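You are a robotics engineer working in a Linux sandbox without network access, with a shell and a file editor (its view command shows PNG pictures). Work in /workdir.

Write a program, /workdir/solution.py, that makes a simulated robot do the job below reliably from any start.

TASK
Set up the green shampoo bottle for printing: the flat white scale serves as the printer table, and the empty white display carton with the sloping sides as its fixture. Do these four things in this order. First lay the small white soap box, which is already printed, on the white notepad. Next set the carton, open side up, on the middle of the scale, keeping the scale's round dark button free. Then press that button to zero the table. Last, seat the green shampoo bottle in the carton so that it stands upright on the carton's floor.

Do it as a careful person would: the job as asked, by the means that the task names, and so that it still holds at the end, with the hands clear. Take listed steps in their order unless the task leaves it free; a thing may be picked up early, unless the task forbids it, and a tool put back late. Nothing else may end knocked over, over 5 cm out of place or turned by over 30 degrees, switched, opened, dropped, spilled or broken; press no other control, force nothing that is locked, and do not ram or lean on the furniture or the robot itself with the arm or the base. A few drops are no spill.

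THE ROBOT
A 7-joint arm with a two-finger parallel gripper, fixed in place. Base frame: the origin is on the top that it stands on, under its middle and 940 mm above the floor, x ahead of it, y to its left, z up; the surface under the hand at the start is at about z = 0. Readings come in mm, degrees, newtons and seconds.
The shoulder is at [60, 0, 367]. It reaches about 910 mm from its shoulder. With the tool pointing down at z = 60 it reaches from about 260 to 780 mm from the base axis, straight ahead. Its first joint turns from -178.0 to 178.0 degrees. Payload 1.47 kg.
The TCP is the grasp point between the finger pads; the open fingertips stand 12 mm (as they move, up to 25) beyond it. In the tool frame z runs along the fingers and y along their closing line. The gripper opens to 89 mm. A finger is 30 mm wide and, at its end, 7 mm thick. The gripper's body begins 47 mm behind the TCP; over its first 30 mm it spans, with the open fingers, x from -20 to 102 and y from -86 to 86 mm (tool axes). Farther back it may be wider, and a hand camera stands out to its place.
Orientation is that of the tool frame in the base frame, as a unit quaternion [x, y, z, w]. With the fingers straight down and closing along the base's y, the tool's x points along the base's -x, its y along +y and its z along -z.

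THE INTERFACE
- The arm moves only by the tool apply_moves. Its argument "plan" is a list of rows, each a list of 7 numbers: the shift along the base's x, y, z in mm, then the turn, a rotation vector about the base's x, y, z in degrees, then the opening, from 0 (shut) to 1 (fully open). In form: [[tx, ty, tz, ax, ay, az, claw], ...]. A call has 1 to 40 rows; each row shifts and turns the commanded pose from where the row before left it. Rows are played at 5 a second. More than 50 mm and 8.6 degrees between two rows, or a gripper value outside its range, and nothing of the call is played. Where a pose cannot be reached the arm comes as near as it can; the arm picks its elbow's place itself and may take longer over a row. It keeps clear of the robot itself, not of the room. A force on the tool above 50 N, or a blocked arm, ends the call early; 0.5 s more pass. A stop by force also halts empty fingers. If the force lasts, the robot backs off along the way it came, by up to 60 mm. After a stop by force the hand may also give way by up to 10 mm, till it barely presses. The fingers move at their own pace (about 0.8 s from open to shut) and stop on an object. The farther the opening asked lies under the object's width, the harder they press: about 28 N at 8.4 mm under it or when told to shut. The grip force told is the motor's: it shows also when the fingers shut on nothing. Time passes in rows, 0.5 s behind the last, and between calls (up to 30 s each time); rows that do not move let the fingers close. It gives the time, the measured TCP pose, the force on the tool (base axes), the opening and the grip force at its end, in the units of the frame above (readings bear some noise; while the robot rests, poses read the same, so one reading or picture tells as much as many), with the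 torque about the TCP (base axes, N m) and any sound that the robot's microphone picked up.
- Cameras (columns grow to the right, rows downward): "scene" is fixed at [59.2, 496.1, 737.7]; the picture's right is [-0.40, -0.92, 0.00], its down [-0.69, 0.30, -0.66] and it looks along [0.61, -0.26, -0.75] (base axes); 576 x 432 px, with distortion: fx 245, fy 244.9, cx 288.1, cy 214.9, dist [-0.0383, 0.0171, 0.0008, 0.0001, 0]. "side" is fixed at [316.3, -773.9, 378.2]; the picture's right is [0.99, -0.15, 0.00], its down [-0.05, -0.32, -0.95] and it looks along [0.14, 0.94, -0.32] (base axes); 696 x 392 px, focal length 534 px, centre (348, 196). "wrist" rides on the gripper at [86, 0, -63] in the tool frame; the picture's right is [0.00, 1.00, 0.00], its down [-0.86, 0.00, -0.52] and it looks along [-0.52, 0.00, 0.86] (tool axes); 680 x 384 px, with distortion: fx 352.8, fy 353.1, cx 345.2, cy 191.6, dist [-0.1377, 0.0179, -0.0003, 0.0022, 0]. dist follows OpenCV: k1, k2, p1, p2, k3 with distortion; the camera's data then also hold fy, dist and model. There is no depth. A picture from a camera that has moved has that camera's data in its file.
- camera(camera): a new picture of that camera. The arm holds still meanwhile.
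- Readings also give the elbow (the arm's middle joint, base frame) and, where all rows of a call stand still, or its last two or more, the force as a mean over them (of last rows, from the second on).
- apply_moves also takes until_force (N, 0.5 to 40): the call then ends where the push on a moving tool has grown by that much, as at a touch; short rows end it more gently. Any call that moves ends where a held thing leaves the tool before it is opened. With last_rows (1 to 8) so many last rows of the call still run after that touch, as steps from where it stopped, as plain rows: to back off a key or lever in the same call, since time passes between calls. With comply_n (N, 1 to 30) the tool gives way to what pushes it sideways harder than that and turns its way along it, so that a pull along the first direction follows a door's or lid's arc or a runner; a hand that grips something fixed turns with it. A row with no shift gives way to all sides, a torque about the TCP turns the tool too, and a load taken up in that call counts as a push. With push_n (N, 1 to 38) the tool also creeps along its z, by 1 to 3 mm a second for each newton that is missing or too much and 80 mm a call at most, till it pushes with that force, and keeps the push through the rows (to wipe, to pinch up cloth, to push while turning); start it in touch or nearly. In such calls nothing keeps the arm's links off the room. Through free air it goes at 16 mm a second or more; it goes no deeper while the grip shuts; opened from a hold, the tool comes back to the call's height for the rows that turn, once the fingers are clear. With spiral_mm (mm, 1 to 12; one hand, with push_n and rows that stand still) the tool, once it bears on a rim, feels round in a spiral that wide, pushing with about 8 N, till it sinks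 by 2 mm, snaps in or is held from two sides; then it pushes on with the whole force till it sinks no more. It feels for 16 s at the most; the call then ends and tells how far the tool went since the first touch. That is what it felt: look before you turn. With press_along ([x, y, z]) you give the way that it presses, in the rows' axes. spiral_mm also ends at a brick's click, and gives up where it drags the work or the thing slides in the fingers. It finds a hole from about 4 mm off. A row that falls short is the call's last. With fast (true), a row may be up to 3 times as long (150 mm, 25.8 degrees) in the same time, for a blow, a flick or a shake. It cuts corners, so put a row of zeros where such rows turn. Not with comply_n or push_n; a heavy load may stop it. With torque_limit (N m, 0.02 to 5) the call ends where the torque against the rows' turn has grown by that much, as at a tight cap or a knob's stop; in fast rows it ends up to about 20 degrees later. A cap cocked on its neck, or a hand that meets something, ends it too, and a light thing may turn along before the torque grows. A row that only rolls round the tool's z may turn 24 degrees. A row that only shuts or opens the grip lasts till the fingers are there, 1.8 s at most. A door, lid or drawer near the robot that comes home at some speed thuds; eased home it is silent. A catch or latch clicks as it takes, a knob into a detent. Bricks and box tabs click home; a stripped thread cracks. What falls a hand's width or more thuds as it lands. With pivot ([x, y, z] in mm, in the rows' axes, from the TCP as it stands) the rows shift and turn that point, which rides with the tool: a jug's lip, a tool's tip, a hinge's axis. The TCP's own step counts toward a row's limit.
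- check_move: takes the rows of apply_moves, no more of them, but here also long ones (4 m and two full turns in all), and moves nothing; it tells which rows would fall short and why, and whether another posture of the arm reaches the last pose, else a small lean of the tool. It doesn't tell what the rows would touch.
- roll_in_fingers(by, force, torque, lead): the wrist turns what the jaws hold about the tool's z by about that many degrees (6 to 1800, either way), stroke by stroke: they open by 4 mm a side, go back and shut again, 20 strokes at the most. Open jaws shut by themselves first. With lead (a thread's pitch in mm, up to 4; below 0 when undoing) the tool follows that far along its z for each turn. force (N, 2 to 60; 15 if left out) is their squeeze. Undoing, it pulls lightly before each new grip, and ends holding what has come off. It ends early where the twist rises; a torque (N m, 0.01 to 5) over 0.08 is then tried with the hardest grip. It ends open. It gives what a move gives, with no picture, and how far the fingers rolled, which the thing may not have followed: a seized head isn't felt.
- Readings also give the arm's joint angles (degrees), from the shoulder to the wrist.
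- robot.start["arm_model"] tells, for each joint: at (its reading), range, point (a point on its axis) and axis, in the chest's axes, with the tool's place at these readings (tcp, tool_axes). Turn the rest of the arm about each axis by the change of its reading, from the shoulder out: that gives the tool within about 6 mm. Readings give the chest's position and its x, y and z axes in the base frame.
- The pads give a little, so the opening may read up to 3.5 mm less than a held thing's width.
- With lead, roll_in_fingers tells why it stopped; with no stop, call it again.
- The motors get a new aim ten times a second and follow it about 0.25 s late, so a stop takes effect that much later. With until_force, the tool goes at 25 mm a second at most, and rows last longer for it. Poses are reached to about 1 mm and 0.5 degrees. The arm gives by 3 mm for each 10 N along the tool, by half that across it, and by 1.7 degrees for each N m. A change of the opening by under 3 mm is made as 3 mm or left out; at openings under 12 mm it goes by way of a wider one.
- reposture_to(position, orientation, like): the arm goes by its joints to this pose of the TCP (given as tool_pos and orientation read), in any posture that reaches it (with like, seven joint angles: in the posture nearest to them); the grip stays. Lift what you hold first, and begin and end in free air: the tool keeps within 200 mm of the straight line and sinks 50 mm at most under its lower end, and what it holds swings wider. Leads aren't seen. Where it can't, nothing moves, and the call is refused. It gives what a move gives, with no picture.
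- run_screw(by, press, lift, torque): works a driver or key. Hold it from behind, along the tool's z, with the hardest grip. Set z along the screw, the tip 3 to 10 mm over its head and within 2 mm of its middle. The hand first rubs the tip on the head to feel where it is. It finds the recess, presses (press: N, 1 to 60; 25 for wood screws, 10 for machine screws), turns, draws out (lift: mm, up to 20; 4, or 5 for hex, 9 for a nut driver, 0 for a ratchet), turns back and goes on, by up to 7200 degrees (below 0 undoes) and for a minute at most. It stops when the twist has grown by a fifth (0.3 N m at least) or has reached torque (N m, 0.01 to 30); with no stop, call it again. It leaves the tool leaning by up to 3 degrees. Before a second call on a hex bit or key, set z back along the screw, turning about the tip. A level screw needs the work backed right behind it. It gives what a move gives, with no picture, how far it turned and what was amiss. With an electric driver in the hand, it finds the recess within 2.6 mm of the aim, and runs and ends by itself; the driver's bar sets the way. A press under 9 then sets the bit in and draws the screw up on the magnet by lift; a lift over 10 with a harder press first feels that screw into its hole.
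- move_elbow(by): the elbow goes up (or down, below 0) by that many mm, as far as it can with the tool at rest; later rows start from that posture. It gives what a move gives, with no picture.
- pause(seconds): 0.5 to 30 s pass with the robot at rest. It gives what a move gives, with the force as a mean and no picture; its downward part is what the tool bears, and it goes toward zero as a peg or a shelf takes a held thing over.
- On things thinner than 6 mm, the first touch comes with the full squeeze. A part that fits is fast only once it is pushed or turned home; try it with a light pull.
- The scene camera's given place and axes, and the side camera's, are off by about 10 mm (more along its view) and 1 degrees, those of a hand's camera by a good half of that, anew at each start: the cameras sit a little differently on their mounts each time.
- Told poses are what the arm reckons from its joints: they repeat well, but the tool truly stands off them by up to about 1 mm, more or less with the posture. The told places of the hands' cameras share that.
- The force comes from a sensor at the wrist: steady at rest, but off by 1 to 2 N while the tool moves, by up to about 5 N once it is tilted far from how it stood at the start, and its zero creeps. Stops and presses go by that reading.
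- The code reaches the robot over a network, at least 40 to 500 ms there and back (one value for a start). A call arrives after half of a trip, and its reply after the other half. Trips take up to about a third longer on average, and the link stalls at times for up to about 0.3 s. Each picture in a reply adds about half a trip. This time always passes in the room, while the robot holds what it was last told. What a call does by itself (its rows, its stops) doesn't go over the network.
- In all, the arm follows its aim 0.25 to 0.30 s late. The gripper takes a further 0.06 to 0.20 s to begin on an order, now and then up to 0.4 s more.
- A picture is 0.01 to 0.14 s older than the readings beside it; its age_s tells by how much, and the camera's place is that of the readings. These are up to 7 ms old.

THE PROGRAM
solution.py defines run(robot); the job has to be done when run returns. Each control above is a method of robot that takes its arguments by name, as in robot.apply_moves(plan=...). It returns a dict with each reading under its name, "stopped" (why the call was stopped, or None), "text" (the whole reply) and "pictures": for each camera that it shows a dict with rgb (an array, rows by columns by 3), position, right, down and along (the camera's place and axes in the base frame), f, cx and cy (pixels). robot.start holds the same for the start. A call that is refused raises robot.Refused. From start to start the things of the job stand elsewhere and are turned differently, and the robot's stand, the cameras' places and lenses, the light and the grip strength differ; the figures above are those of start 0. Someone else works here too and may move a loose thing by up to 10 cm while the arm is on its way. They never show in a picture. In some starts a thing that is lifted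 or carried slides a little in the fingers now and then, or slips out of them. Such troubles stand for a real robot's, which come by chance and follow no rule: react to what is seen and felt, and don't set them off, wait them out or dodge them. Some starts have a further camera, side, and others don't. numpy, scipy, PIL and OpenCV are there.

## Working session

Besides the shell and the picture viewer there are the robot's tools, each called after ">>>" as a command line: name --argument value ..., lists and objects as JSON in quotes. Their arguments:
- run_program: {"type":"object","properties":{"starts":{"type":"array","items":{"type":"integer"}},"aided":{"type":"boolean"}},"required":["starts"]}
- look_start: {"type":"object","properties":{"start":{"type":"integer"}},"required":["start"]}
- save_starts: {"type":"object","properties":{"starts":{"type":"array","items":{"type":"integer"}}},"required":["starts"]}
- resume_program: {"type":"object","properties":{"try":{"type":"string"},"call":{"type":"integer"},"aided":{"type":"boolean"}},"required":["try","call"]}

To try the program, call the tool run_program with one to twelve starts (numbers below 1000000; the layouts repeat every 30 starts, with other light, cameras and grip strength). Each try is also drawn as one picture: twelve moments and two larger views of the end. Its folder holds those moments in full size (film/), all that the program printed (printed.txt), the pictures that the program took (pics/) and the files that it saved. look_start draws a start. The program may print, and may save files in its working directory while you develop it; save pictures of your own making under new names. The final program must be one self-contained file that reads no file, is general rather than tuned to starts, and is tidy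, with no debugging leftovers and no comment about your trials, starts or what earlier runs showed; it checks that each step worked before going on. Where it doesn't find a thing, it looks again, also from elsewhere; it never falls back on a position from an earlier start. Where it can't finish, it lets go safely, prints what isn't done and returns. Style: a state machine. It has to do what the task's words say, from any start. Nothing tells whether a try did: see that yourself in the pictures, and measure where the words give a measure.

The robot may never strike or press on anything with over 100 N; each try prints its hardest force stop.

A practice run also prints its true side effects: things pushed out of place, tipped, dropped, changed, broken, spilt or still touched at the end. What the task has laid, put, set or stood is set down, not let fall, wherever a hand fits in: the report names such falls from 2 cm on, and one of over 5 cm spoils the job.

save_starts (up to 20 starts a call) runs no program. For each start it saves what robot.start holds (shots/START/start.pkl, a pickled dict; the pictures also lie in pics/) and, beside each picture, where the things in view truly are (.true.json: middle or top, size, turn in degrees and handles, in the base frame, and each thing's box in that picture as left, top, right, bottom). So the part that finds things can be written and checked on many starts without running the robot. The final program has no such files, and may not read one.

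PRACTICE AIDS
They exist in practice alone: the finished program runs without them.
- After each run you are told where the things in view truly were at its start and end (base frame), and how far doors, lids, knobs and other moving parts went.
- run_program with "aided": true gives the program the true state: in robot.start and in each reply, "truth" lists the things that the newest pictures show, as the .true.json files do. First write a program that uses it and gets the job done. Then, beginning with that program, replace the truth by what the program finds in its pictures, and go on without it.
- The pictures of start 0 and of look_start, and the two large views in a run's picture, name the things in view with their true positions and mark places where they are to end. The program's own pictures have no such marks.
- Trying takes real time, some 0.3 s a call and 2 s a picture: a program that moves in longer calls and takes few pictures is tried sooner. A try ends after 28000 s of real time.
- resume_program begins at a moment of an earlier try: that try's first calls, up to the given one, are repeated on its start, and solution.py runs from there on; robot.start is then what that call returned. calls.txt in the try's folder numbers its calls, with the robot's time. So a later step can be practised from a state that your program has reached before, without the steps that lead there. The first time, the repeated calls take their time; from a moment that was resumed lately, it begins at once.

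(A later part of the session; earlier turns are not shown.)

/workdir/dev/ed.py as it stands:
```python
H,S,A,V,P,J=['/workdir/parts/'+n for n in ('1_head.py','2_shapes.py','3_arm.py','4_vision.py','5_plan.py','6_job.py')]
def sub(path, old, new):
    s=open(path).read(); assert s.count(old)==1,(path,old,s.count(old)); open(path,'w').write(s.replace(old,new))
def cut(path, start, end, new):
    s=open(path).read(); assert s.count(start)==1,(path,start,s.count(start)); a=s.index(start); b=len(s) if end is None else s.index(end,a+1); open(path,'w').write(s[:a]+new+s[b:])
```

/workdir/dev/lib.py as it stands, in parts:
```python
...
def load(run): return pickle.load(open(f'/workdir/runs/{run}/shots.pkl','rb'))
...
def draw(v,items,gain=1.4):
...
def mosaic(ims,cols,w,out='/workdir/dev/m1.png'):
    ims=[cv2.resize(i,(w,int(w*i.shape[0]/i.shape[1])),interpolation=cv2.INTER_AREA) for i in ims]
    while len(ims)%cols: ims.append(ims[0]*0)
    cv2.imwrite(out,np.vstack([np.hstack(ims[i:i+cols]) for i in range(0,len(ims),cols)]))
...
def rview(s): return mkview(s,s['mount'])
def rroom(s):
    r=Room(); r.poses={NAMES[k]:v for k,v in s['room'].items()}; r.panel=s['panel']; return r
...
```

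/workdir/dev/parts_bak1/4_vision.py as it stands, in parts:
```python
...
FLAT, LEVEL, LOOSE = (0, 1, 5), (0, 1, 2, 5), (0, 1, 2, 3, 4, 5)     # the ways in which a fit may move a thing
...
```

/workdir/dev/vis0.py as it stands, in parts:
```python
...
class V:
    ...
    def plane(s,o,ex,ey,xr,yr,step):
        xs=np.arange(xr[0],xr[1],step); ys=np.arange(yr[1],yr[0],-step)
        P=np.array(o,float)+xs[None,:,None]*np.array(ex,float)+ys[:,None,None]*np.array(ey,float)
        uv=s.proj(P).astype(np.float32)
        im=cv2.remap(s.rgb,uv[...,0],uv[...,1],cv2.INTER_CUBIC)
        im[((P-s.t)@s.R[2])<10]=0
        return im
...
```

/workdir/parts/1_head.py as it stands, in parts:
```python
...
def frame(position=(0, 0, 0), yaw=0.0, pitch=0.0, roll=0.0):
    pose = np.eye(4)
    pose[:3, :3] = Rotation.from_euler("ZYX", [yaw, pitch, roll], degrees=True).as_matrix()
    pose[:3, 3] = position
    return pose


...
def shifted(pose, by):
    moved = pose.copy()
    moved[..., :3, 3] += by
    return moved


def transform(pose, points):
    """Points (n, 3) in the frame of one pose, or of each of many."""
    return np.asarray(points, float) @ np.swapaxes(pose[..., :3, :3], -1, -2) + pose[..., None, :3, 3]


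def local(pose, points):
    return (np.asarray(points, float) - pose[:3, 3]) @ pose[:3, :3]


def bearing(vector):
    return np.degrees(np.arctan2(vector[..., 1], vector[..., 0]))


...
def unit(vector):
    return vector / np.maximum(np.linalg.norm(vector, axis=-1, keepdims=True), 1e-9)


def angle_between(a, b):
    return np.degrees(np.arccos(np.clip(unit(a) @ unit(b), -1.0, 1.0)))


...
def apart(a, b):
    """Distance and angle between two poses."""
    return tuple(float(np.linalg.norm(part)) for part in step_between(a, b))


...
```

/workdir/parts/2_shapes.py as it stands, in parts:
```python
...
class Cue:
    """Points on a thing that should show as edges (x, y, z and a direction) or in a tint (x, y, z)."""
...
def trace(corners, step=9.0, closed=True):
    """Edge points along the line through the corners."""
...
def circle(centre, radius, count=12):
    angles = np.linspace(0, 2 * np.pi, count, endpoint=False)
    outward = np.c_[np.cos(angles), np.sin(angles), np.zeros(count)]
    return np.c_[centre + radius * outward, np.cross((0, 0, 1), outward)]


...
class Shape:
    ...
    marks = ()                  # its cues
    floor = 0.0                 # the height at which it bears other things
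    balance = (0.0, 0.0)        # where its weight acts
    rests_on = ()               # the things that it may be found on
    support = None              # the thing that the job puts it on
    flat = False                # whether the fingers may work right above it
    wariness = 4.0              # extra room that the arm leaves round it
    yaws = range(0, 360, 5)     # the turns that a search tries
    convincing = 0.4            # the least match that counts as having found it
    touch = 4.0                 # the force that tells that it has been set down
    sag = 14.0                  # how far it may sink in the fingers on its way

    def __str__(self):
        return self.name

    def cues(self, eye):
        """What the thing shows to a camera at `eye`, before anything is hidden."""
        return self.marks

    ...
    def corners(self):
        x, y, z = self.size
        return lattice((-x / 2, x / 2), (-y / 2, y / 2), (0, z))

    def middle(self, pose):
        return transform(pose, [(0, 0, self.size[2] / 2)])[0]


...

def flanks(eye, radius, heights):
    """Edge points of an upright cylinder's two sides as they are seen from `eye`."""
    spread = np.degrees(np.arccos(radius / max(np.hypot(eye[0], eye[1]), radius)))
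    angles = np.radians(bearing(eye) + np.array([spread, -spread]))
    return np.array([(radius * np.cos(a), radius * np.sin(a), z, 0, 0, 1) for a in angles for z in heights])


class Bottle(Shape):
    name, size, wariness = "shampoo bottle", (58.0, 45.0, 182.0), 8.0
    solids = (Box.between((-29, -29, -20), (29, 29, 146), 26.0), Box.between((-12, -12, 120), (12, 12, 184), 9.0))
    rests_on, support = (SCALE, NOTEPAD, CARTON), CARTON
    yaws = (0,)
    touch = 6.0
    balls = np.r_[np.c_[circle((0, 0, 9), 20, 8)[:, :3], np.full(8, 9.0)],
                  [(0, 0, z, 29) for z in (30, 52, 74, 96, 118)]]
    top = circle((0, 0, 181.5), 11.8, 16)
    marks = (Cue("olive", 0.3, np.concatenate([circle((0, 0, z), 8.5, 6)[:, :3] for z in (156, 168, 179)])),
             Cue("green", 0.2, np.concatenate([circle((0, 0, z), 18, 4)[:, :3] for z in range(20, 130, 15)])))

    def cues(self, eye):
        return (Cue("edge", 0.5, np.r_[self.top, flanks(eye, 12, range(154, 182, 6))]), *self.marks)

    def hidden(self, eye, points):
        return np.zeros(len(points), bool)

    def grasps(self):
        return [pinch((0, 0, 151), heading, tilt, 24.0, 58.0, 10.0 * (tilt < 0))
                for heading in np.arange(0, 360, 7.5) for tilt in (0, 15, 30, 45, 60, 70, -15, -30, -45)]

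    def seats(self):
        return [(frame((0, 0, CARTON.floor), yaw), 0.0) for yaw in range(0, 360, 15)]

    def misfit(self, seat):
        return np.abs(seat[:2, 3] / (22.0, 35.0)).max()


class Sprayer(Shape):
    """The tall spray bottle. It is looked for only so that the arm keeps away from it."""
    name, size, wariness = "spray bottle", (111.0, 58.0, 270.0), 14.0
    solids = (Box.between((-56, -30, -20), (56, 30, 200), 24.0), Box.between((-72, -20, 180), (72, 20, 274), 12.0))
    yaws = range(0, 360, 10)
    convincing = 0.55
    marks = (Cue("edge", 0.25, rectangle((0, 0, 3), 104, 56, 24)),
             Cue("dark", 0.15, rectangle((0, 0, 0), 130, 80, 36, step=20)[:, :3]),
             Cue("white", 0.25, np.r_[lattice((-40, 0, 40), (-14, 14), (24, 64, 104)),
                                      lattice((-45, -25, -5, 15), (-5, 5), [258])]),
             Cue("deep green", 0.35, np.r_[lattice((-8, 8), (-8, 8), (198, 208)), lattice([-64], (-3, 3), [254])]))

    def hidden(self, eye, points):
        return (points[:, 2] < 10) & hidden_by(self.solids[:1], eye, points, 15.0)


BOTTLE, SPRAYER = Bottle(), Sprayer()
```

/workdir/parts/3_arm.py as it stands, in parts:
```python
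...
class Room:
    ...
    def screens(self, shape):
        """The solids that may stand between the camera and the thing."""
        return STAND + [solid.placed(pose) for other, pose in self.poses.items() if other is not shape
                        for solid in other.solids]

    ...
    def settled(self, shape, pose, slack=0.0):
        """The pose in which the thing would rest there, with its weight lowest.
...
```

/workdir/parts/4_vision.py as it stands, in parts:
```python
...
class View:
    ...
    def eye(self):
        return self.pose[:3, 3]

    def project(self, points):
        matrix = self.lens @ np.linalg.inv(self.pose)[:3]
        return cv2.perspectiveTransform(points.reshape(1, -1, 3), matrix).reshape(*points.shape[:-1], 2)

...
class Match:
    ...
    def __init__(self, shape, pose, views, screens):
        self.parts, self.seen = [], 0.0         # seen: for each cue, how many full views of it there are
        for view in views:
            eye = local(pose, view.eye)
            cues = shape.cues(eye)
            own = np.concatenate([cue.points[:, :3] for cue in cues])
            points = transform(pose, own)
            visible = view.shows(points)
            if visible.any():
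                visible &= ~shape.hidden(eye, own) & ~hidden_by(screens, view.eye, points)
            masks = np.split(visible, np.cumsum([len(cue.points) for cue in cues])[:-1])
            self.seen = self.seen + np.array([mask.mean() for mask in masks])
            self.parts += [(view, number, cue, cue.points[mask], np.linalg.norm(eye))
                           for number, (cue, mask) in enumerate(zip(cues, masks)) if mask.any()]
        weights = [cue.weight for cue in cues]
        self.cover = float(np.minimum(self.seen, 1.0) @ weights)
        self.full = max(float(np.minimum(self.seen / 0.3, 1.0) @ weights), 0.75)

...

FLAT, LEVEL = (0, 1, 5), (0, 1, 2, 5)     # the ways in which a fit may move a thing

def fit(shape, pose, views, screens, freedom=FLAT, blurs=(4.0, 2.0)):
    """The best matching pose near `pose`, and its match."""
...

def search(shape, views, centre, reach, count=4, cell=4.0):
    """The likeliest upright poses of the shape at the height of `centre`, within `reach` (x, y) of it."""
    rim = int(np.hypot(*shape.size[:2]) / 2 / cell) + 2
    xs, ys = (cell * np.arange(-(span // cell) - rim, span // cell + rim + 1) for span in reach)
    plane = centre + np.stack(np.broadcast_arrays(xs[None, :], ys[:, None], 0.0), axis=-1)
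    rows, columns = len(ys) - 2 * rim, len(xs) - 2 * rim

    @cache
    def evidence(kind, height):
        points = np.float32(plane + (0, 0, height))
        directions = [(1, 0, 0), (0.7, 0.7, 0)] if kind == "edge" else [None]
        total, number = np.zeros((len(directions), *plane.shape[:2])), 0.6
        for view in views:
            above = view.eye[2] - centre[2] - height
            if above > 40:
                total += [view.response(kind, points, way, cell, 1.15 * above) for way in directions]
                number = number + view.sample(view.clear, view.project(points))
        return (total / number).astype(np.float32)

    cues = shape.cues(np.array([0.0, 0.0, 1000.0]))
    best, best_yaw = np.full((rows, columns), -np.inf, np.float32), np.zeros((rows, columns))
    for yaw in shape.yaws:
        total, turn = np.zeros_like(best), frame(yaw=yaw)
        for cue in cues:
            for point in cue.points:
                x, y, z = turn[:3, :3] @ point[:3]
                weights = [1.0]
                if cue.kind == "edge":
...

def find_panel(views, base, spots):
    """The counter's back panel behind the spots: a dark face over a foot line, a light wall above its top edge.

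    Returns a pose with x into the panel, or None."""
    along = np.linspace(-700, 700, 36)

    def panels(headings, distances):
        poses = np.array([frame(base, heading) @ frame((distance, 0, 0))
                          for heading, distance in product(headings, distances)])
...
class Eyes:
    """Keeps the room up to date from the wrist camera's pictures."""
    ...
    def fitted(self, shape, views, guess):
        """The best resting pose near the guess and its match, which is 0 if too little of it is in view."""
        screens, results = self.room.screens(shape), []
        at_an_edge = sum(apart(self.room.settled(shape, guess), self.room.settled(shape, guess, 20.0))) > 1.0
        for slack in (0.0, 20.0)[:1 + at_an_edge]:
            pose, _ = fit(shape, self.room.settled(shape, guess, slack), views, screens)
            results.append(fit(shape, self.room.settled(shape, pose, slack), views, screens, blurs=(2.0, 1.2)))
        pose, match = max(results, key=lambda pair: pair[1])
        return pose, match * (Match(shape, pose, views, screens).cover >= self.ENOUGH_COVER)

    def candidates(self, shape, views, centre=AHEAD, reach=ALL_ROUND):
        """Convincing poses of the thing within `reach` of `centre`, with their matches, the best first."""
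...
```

View /workdir/dev/m1.png

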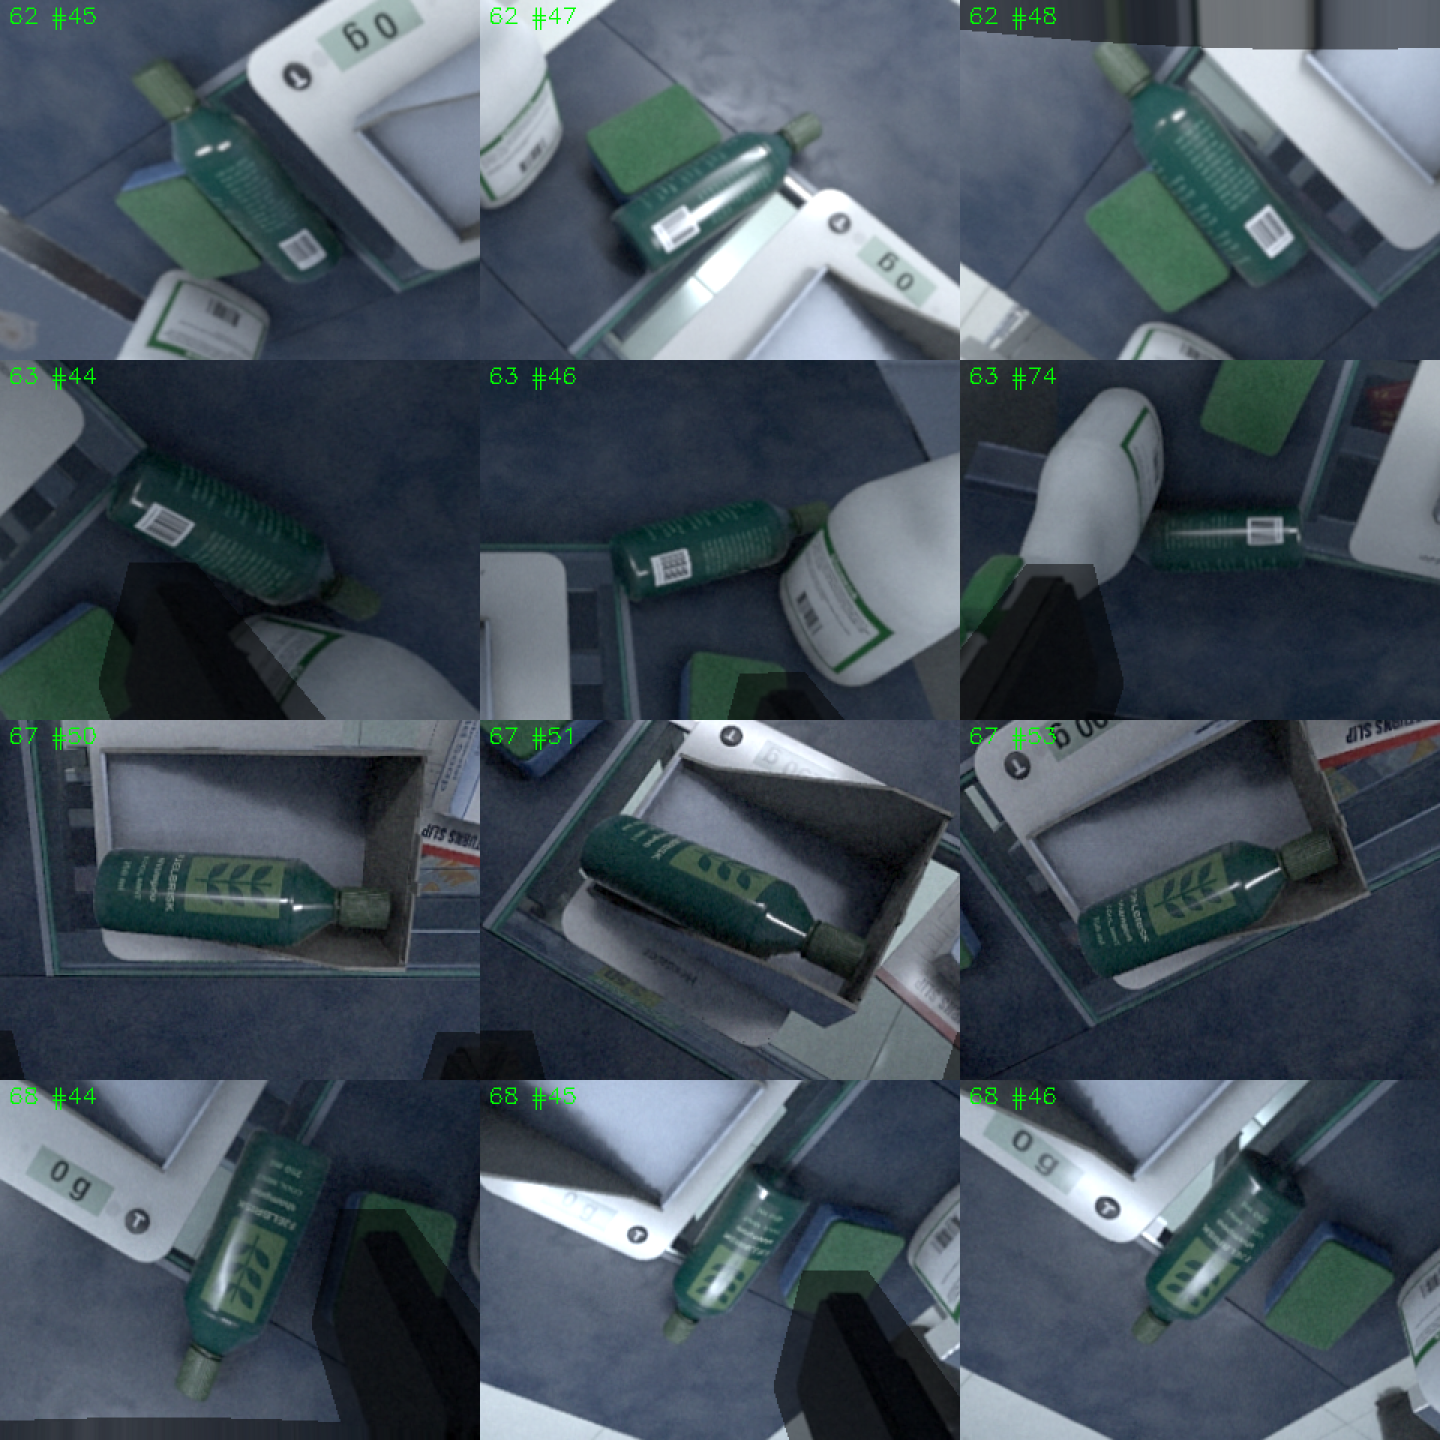

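```bash
cd /workdir && cp -r parts dev/parts_014 && cat > dev/t2.py <<'E'
exec(open('/workdir/dev/ed.py').read())
sub(S,'''    convincing = 0.4            # the least''','''    postures = (np.eye(4),)     # how it may lie before it is turned
    convincing = 0.4            # the least''')
sub(S,'''    def cues(self, eye):
        """What the thing''','''    def form(self, pose):
        """The shape that describes the thing best when it has this pose."""
        return self

    def cues(self, eye):
        """What the thing''')
cut(S,"def flanks(","class Bottle(",'''def flanks(eye, profile, step=6.0):
    """Edge points of a round thing's two sides as they are seen from `eye`; the profile lists (radius, z)."""
    spread = np.degrees(np.arccos(min(profile[0][0] / max(np.hypot(eye[0], eye[1]), 1.0), 1.0)))
    sides = [transform(frame(yaw=bearing(eye) + turn), [(radius, 0, z) for radius, z in profile])
             for turn in (spread, -spread)]
    return np.concatenate([trace(side, step, closed=False) for side in sides])


''')
sub(S,'''    def cues(self, eye):
        return (Cue("edge", 0.5, np.r_[self.top, flanks(eye, 12, range(154, 182, 6))]), *self.marks)
''','''    def form(self, pose):
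        return FALLEN_BOTTLE if pose[2, 2] < 0.94 else BOTTLE

    def cues(self, eye):
        return (Cue("edge", 0.5, np.r_[self.top, flanks(eye, ((12, 151), (12, 181)))]), *self.marks)
''')
sub(S,'''class Sprayer(Shape):''','''class FallenBottle(Bottle):
    """The shampoo bottle when it lies or leans somewhere after a slip."""
    yaws = range(0, 360, 8)
    postures = tuple(frame((0, 0, height), pitch=tilt) @ frame((0, 0, -91))
                     for height, tilt in ((23, 90), (42, 87), (66, 76), (85, 55), (100, 35)))
    body = np.concatenate([circle((0, 0, z), 16, 4)[:, :3] for z in range(12, 130, 12)])

    def cues(self, eye):
        ends = np.r_[circle((0, 0, 2), 24, 20), self.top]
        return (Cue("edge", 0.3, flanks(eye, ((27, 6), (28, 124), (14, 146)), 9.0)),
                Cue("edge", 0.15, flanks(eye, ((12, 154), (12, 181)))),
                Cue("edge", 0.15, ends[unit(ends[:, :2]) @ unit(eye[:2]) > 0.3]),
                Cue("olive", 0.2, self.marks[0].points), Cue("green", 0.2, self.body))


class Sprayer(Shape):''')
sub(S,"BOTTLE, SPRAYER = Bottle(), Sprayer()","BOTTLE, FALLEN_BOTTLE, SPRAYER = Bottle(), FallenBottle(), Sprayer()")
sub(V,"cues = shape.cues(eye)\n","cues = shape.form(pose).cues(eye)\n")
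sub(V,"FLAT, LEVEL = (0, 1, 5), (0, 1, 2, 5)     #","FLAT, LEVEL, LOOSE = (0, 1, 5), (0, 1, 2, 5), (0, 1, 2, 3, 4)     #")
sub(V,'''def search(shape, views, centre, reach, count=4, cell=4.0):
    """The likeliest upright poses of the shape at the height of `centre`, within `reach` (x, y) of it."""
    rim = int(np.hypot(*shape.size[:2]) / 2 / cell) + 2
''','''def search(shape, views, centre, reach, count=4, cell=4.0):
    """The likeliest poses of the shape on the level of `centre`, within `reach` (x, y) of it."""
    rim = int(max(np.hypot(*transform(posture, shape.corners()).T[:2]).max() for posture in shape.postures) / cell) + 2
''')
cut(V,"    cues = shape.cues(np.array([0.0, 0.0, 1000.0]))","def find_panel(",'''    turns = [frame(yaw=yaw) @ posture for posture, yaw in product(shape.postures, shape.yaws)]
    best, best_turn = np.full((rows, columns), -np.inf, np.float32), np.zeros((rows, columns), int)
    for number, turn in enumerate(turns):
        total = np.zeros_like(best)
        for cue in shape.cues(local(turn, (0, 0, 1000))):
            weights = np.ones((len(cue.points), 1))
            if cue.kind == "edge":
                along = cue.points[:, 3:] @ turn[:2, :3].T
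                angles = np.radians(2 * bearing(along))
                weights = np.c_[np.cos(angles), np.sin(angles)] * np.linalg.norm(along, axis=1, keepdims=True)
            for (x, y, z), shares in zip(transform(turn, cue.points[:, :3]), cue.weight / len(cue.points) * weights):
                i, j = rim + round(y / cell), rim + round(x / cell)
                for share, layer in zip(shares, evidence(cue.kind, 8 * (z // 8) + 3)):
                    cv2.scaleAdd(layer[i:i + rows, j:j + columns], share, total, total)
        best_turn[total > best] = number
        best = np.maximum(best, total)
    peaks = np.argwhere(best == cv2.dilate(best, np.ones((7, 7), np.uint8)))
    peaks = peaks[np.argsort(-best[tuple(peaks.T)])[:count]]
    return [shifted(turns[best_turn[i, j]], plane[rim + i, rim + j]) for i, j in peaks]


''')
sub(V,'''        screens, results = self.room.screens(shape), []
        at_an_edge = sum(apart(self.room.settled(shape, guess), self.room.settled(shape, guess, 20.0))) > 1.0
        for slack in (0.0, 20.0)[:1 + at_an_edge]:
            pose, _ = fit(shape, self.room.settled(shape, guess, slack), views, screens)
            results.append(fit(shape, self.room.settled(shape, pose, slack), views, screens, blurs=(2.0, 1.2)))
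''','''        screens, results = self.room.screens(shape), []
        if shape.form(guess) is FALLEN_BOTTLE:
            results.append(fit(shape, guess, views, screens, LOOSE if len(views) > 1 else LOOSE[:3], (6.0, 3.0, 1.5)))
        else:
            at_an_edge = sum(apart(self.room.settled(shape, guess), self.room.settled(shape, guess, 20.0))) > 1.0
            for slack in (0.0, 20.0)[:1 + at_an_edge]:
                pose, _ = fit(shape, self.room.settled(shape, guess, slack), views, screens)
                results.append(fit(shape, self.room.settled(shape, pose, slack), views, screens, blurs=(2.0, 1.2)))
''')
E
python dev/t2.py; cat > dev/t1.py <<'E'
exec(open('/workdir/dev/lib.py').read())
ims=[]
for run,pairs in (('014_start62',((45,47),(47,48),(76,77),(112,113))),('014_start63',((44,46),(74,77))),('014_start67',((50,51),(53,54),(107,108))),('014_start68',((44,45),(46,47),(48,49)))):
    sh=load(run)
    for pr in pairs:
        s=sh[pr[1]]; t=s['known']['shampoo bottle']; vs=[rview(sh[i]) for i in pr]; room=rroom(s); e=Eyes(None,room,np.array([60.,0,0]))
        c=np.array(t['centre'])*(1,1,0)+(70,-50,0)
        t0=time.time(); gs=search(FALLEN_BOTTLE,vs,c,(200,200),count=3); t1=time.time()
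        res=sorted([e.fitted(BOTTLE,vs,g) for g in gs],key=lambda p:-p[1]); t2=time.time()
        up=max([e.fitted(BOTTLE,vs,g)[1] for g in search(BOTTLE,vs,c,(200,200),count=3)])
        p,m=res[0]
        print(run,pr,'ang',round(angle_between(vs[0].eye-t['centre'],vs[1].eye-t['centre'])),[round(r[1],2) for r in res],'up',round(up,2),'err',(BOTTLE.middle(p)-t['centre']).round(),'tilt',round(angle_between(p[:3,2],np.array([0,0,1.]))),t['tilt'],'yaw',round((bearing(p[:3,2])-t['yaw'])%180-90),f'{t1-t0:.1f} {t2-t1:.1f}')
        v=vs[0]; im=draw(v,[(FALLEN_BOTTLE,p,(0,255,255))],1.2); u=v.project(np.array([t['centre']],float))[0].astype(int)
        x0=np.clip(u[0]-160,0,816-320); y0=np.clip(u[1]-120,0,460-240); ims.append(im[y0:y0+240,x0:x0+320].copy())
mosaic(ims,4,400)
E
python dev/t1.py
```

```text
014_start62 (45, 47) ang 50 [0.65, 0.44, 0.42] up 0.4 err [-2. -0. -0.] tilt 90 90 yaw -1 1.9 0.6
014_start62 (47, 48) ang 26 [0.69, 0.44, 0.37] up 0.32 err [-2.  0.  0.] tilt 90 90 yaw -1 2.0 0.6
014_start62 (76, 77) ang 30 [0.72, 0.41, 0.4] up 0.28 err [-2. -0.  2.] tilt 90 90 yaw 0 1.9 0.5
014_start62 (112, 113) ang 0 [0.76, 0.44, 0.37] up 0.3 err [-0.  1. -3.] tilt 92 90 yaw 0 1.9 0.7
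014_start63 (44, 46) ang 12 [0.64, 0.64, 0.0] up 0.33 err [ 2.  1. -0.] tilt 89 90 yaw 0 1.3 0.3
014_start63 (74, 77) ang 49 [0.63, 0.38, 0.37] up 0.37 err [ 2. -2.  3.] tilt 90 90 yaw 1 1.4 0.4
014_start67 (50, 51) ang 35 [0.65, 0.48, 0.33] up 0.45 err [ 2. -0. -2.] tilt 75 76 yaw 13 1.3 0.4
014_start67 (53, 54) ang 27 [0.66, 0.5, 0.48] up 0.3 err [ 2.  0. -2.] tilt 75 76 yaw 13 1.7 0.5
014_start67 (107, 108) ang 43 [0.6, 0.41, 0.27] up 0.3 err [ 1.  1. -1.] tilt 75 76 yaw 13 3.3 0.9
014_start68 (44, 45) ang 29 [0.65, 0.44, 0.4] up 0.49 err [ 2. -2.  1.] tilt 89 90 yaw 0 3.1 0.9
014_start68 (46, 47) ang 27 [0.64, 0.45, 0.44] up 0.32 err [ 2. -2.  0.] tilt 90 90 yaw 0 3.2 0.9
014_start68 (48, 49) ang 27 [0.72, 0.42, 0.42] up 0.39 err [ 2. -2. -3.] tilt 91 90 yaw 0 1.9 0.8
```

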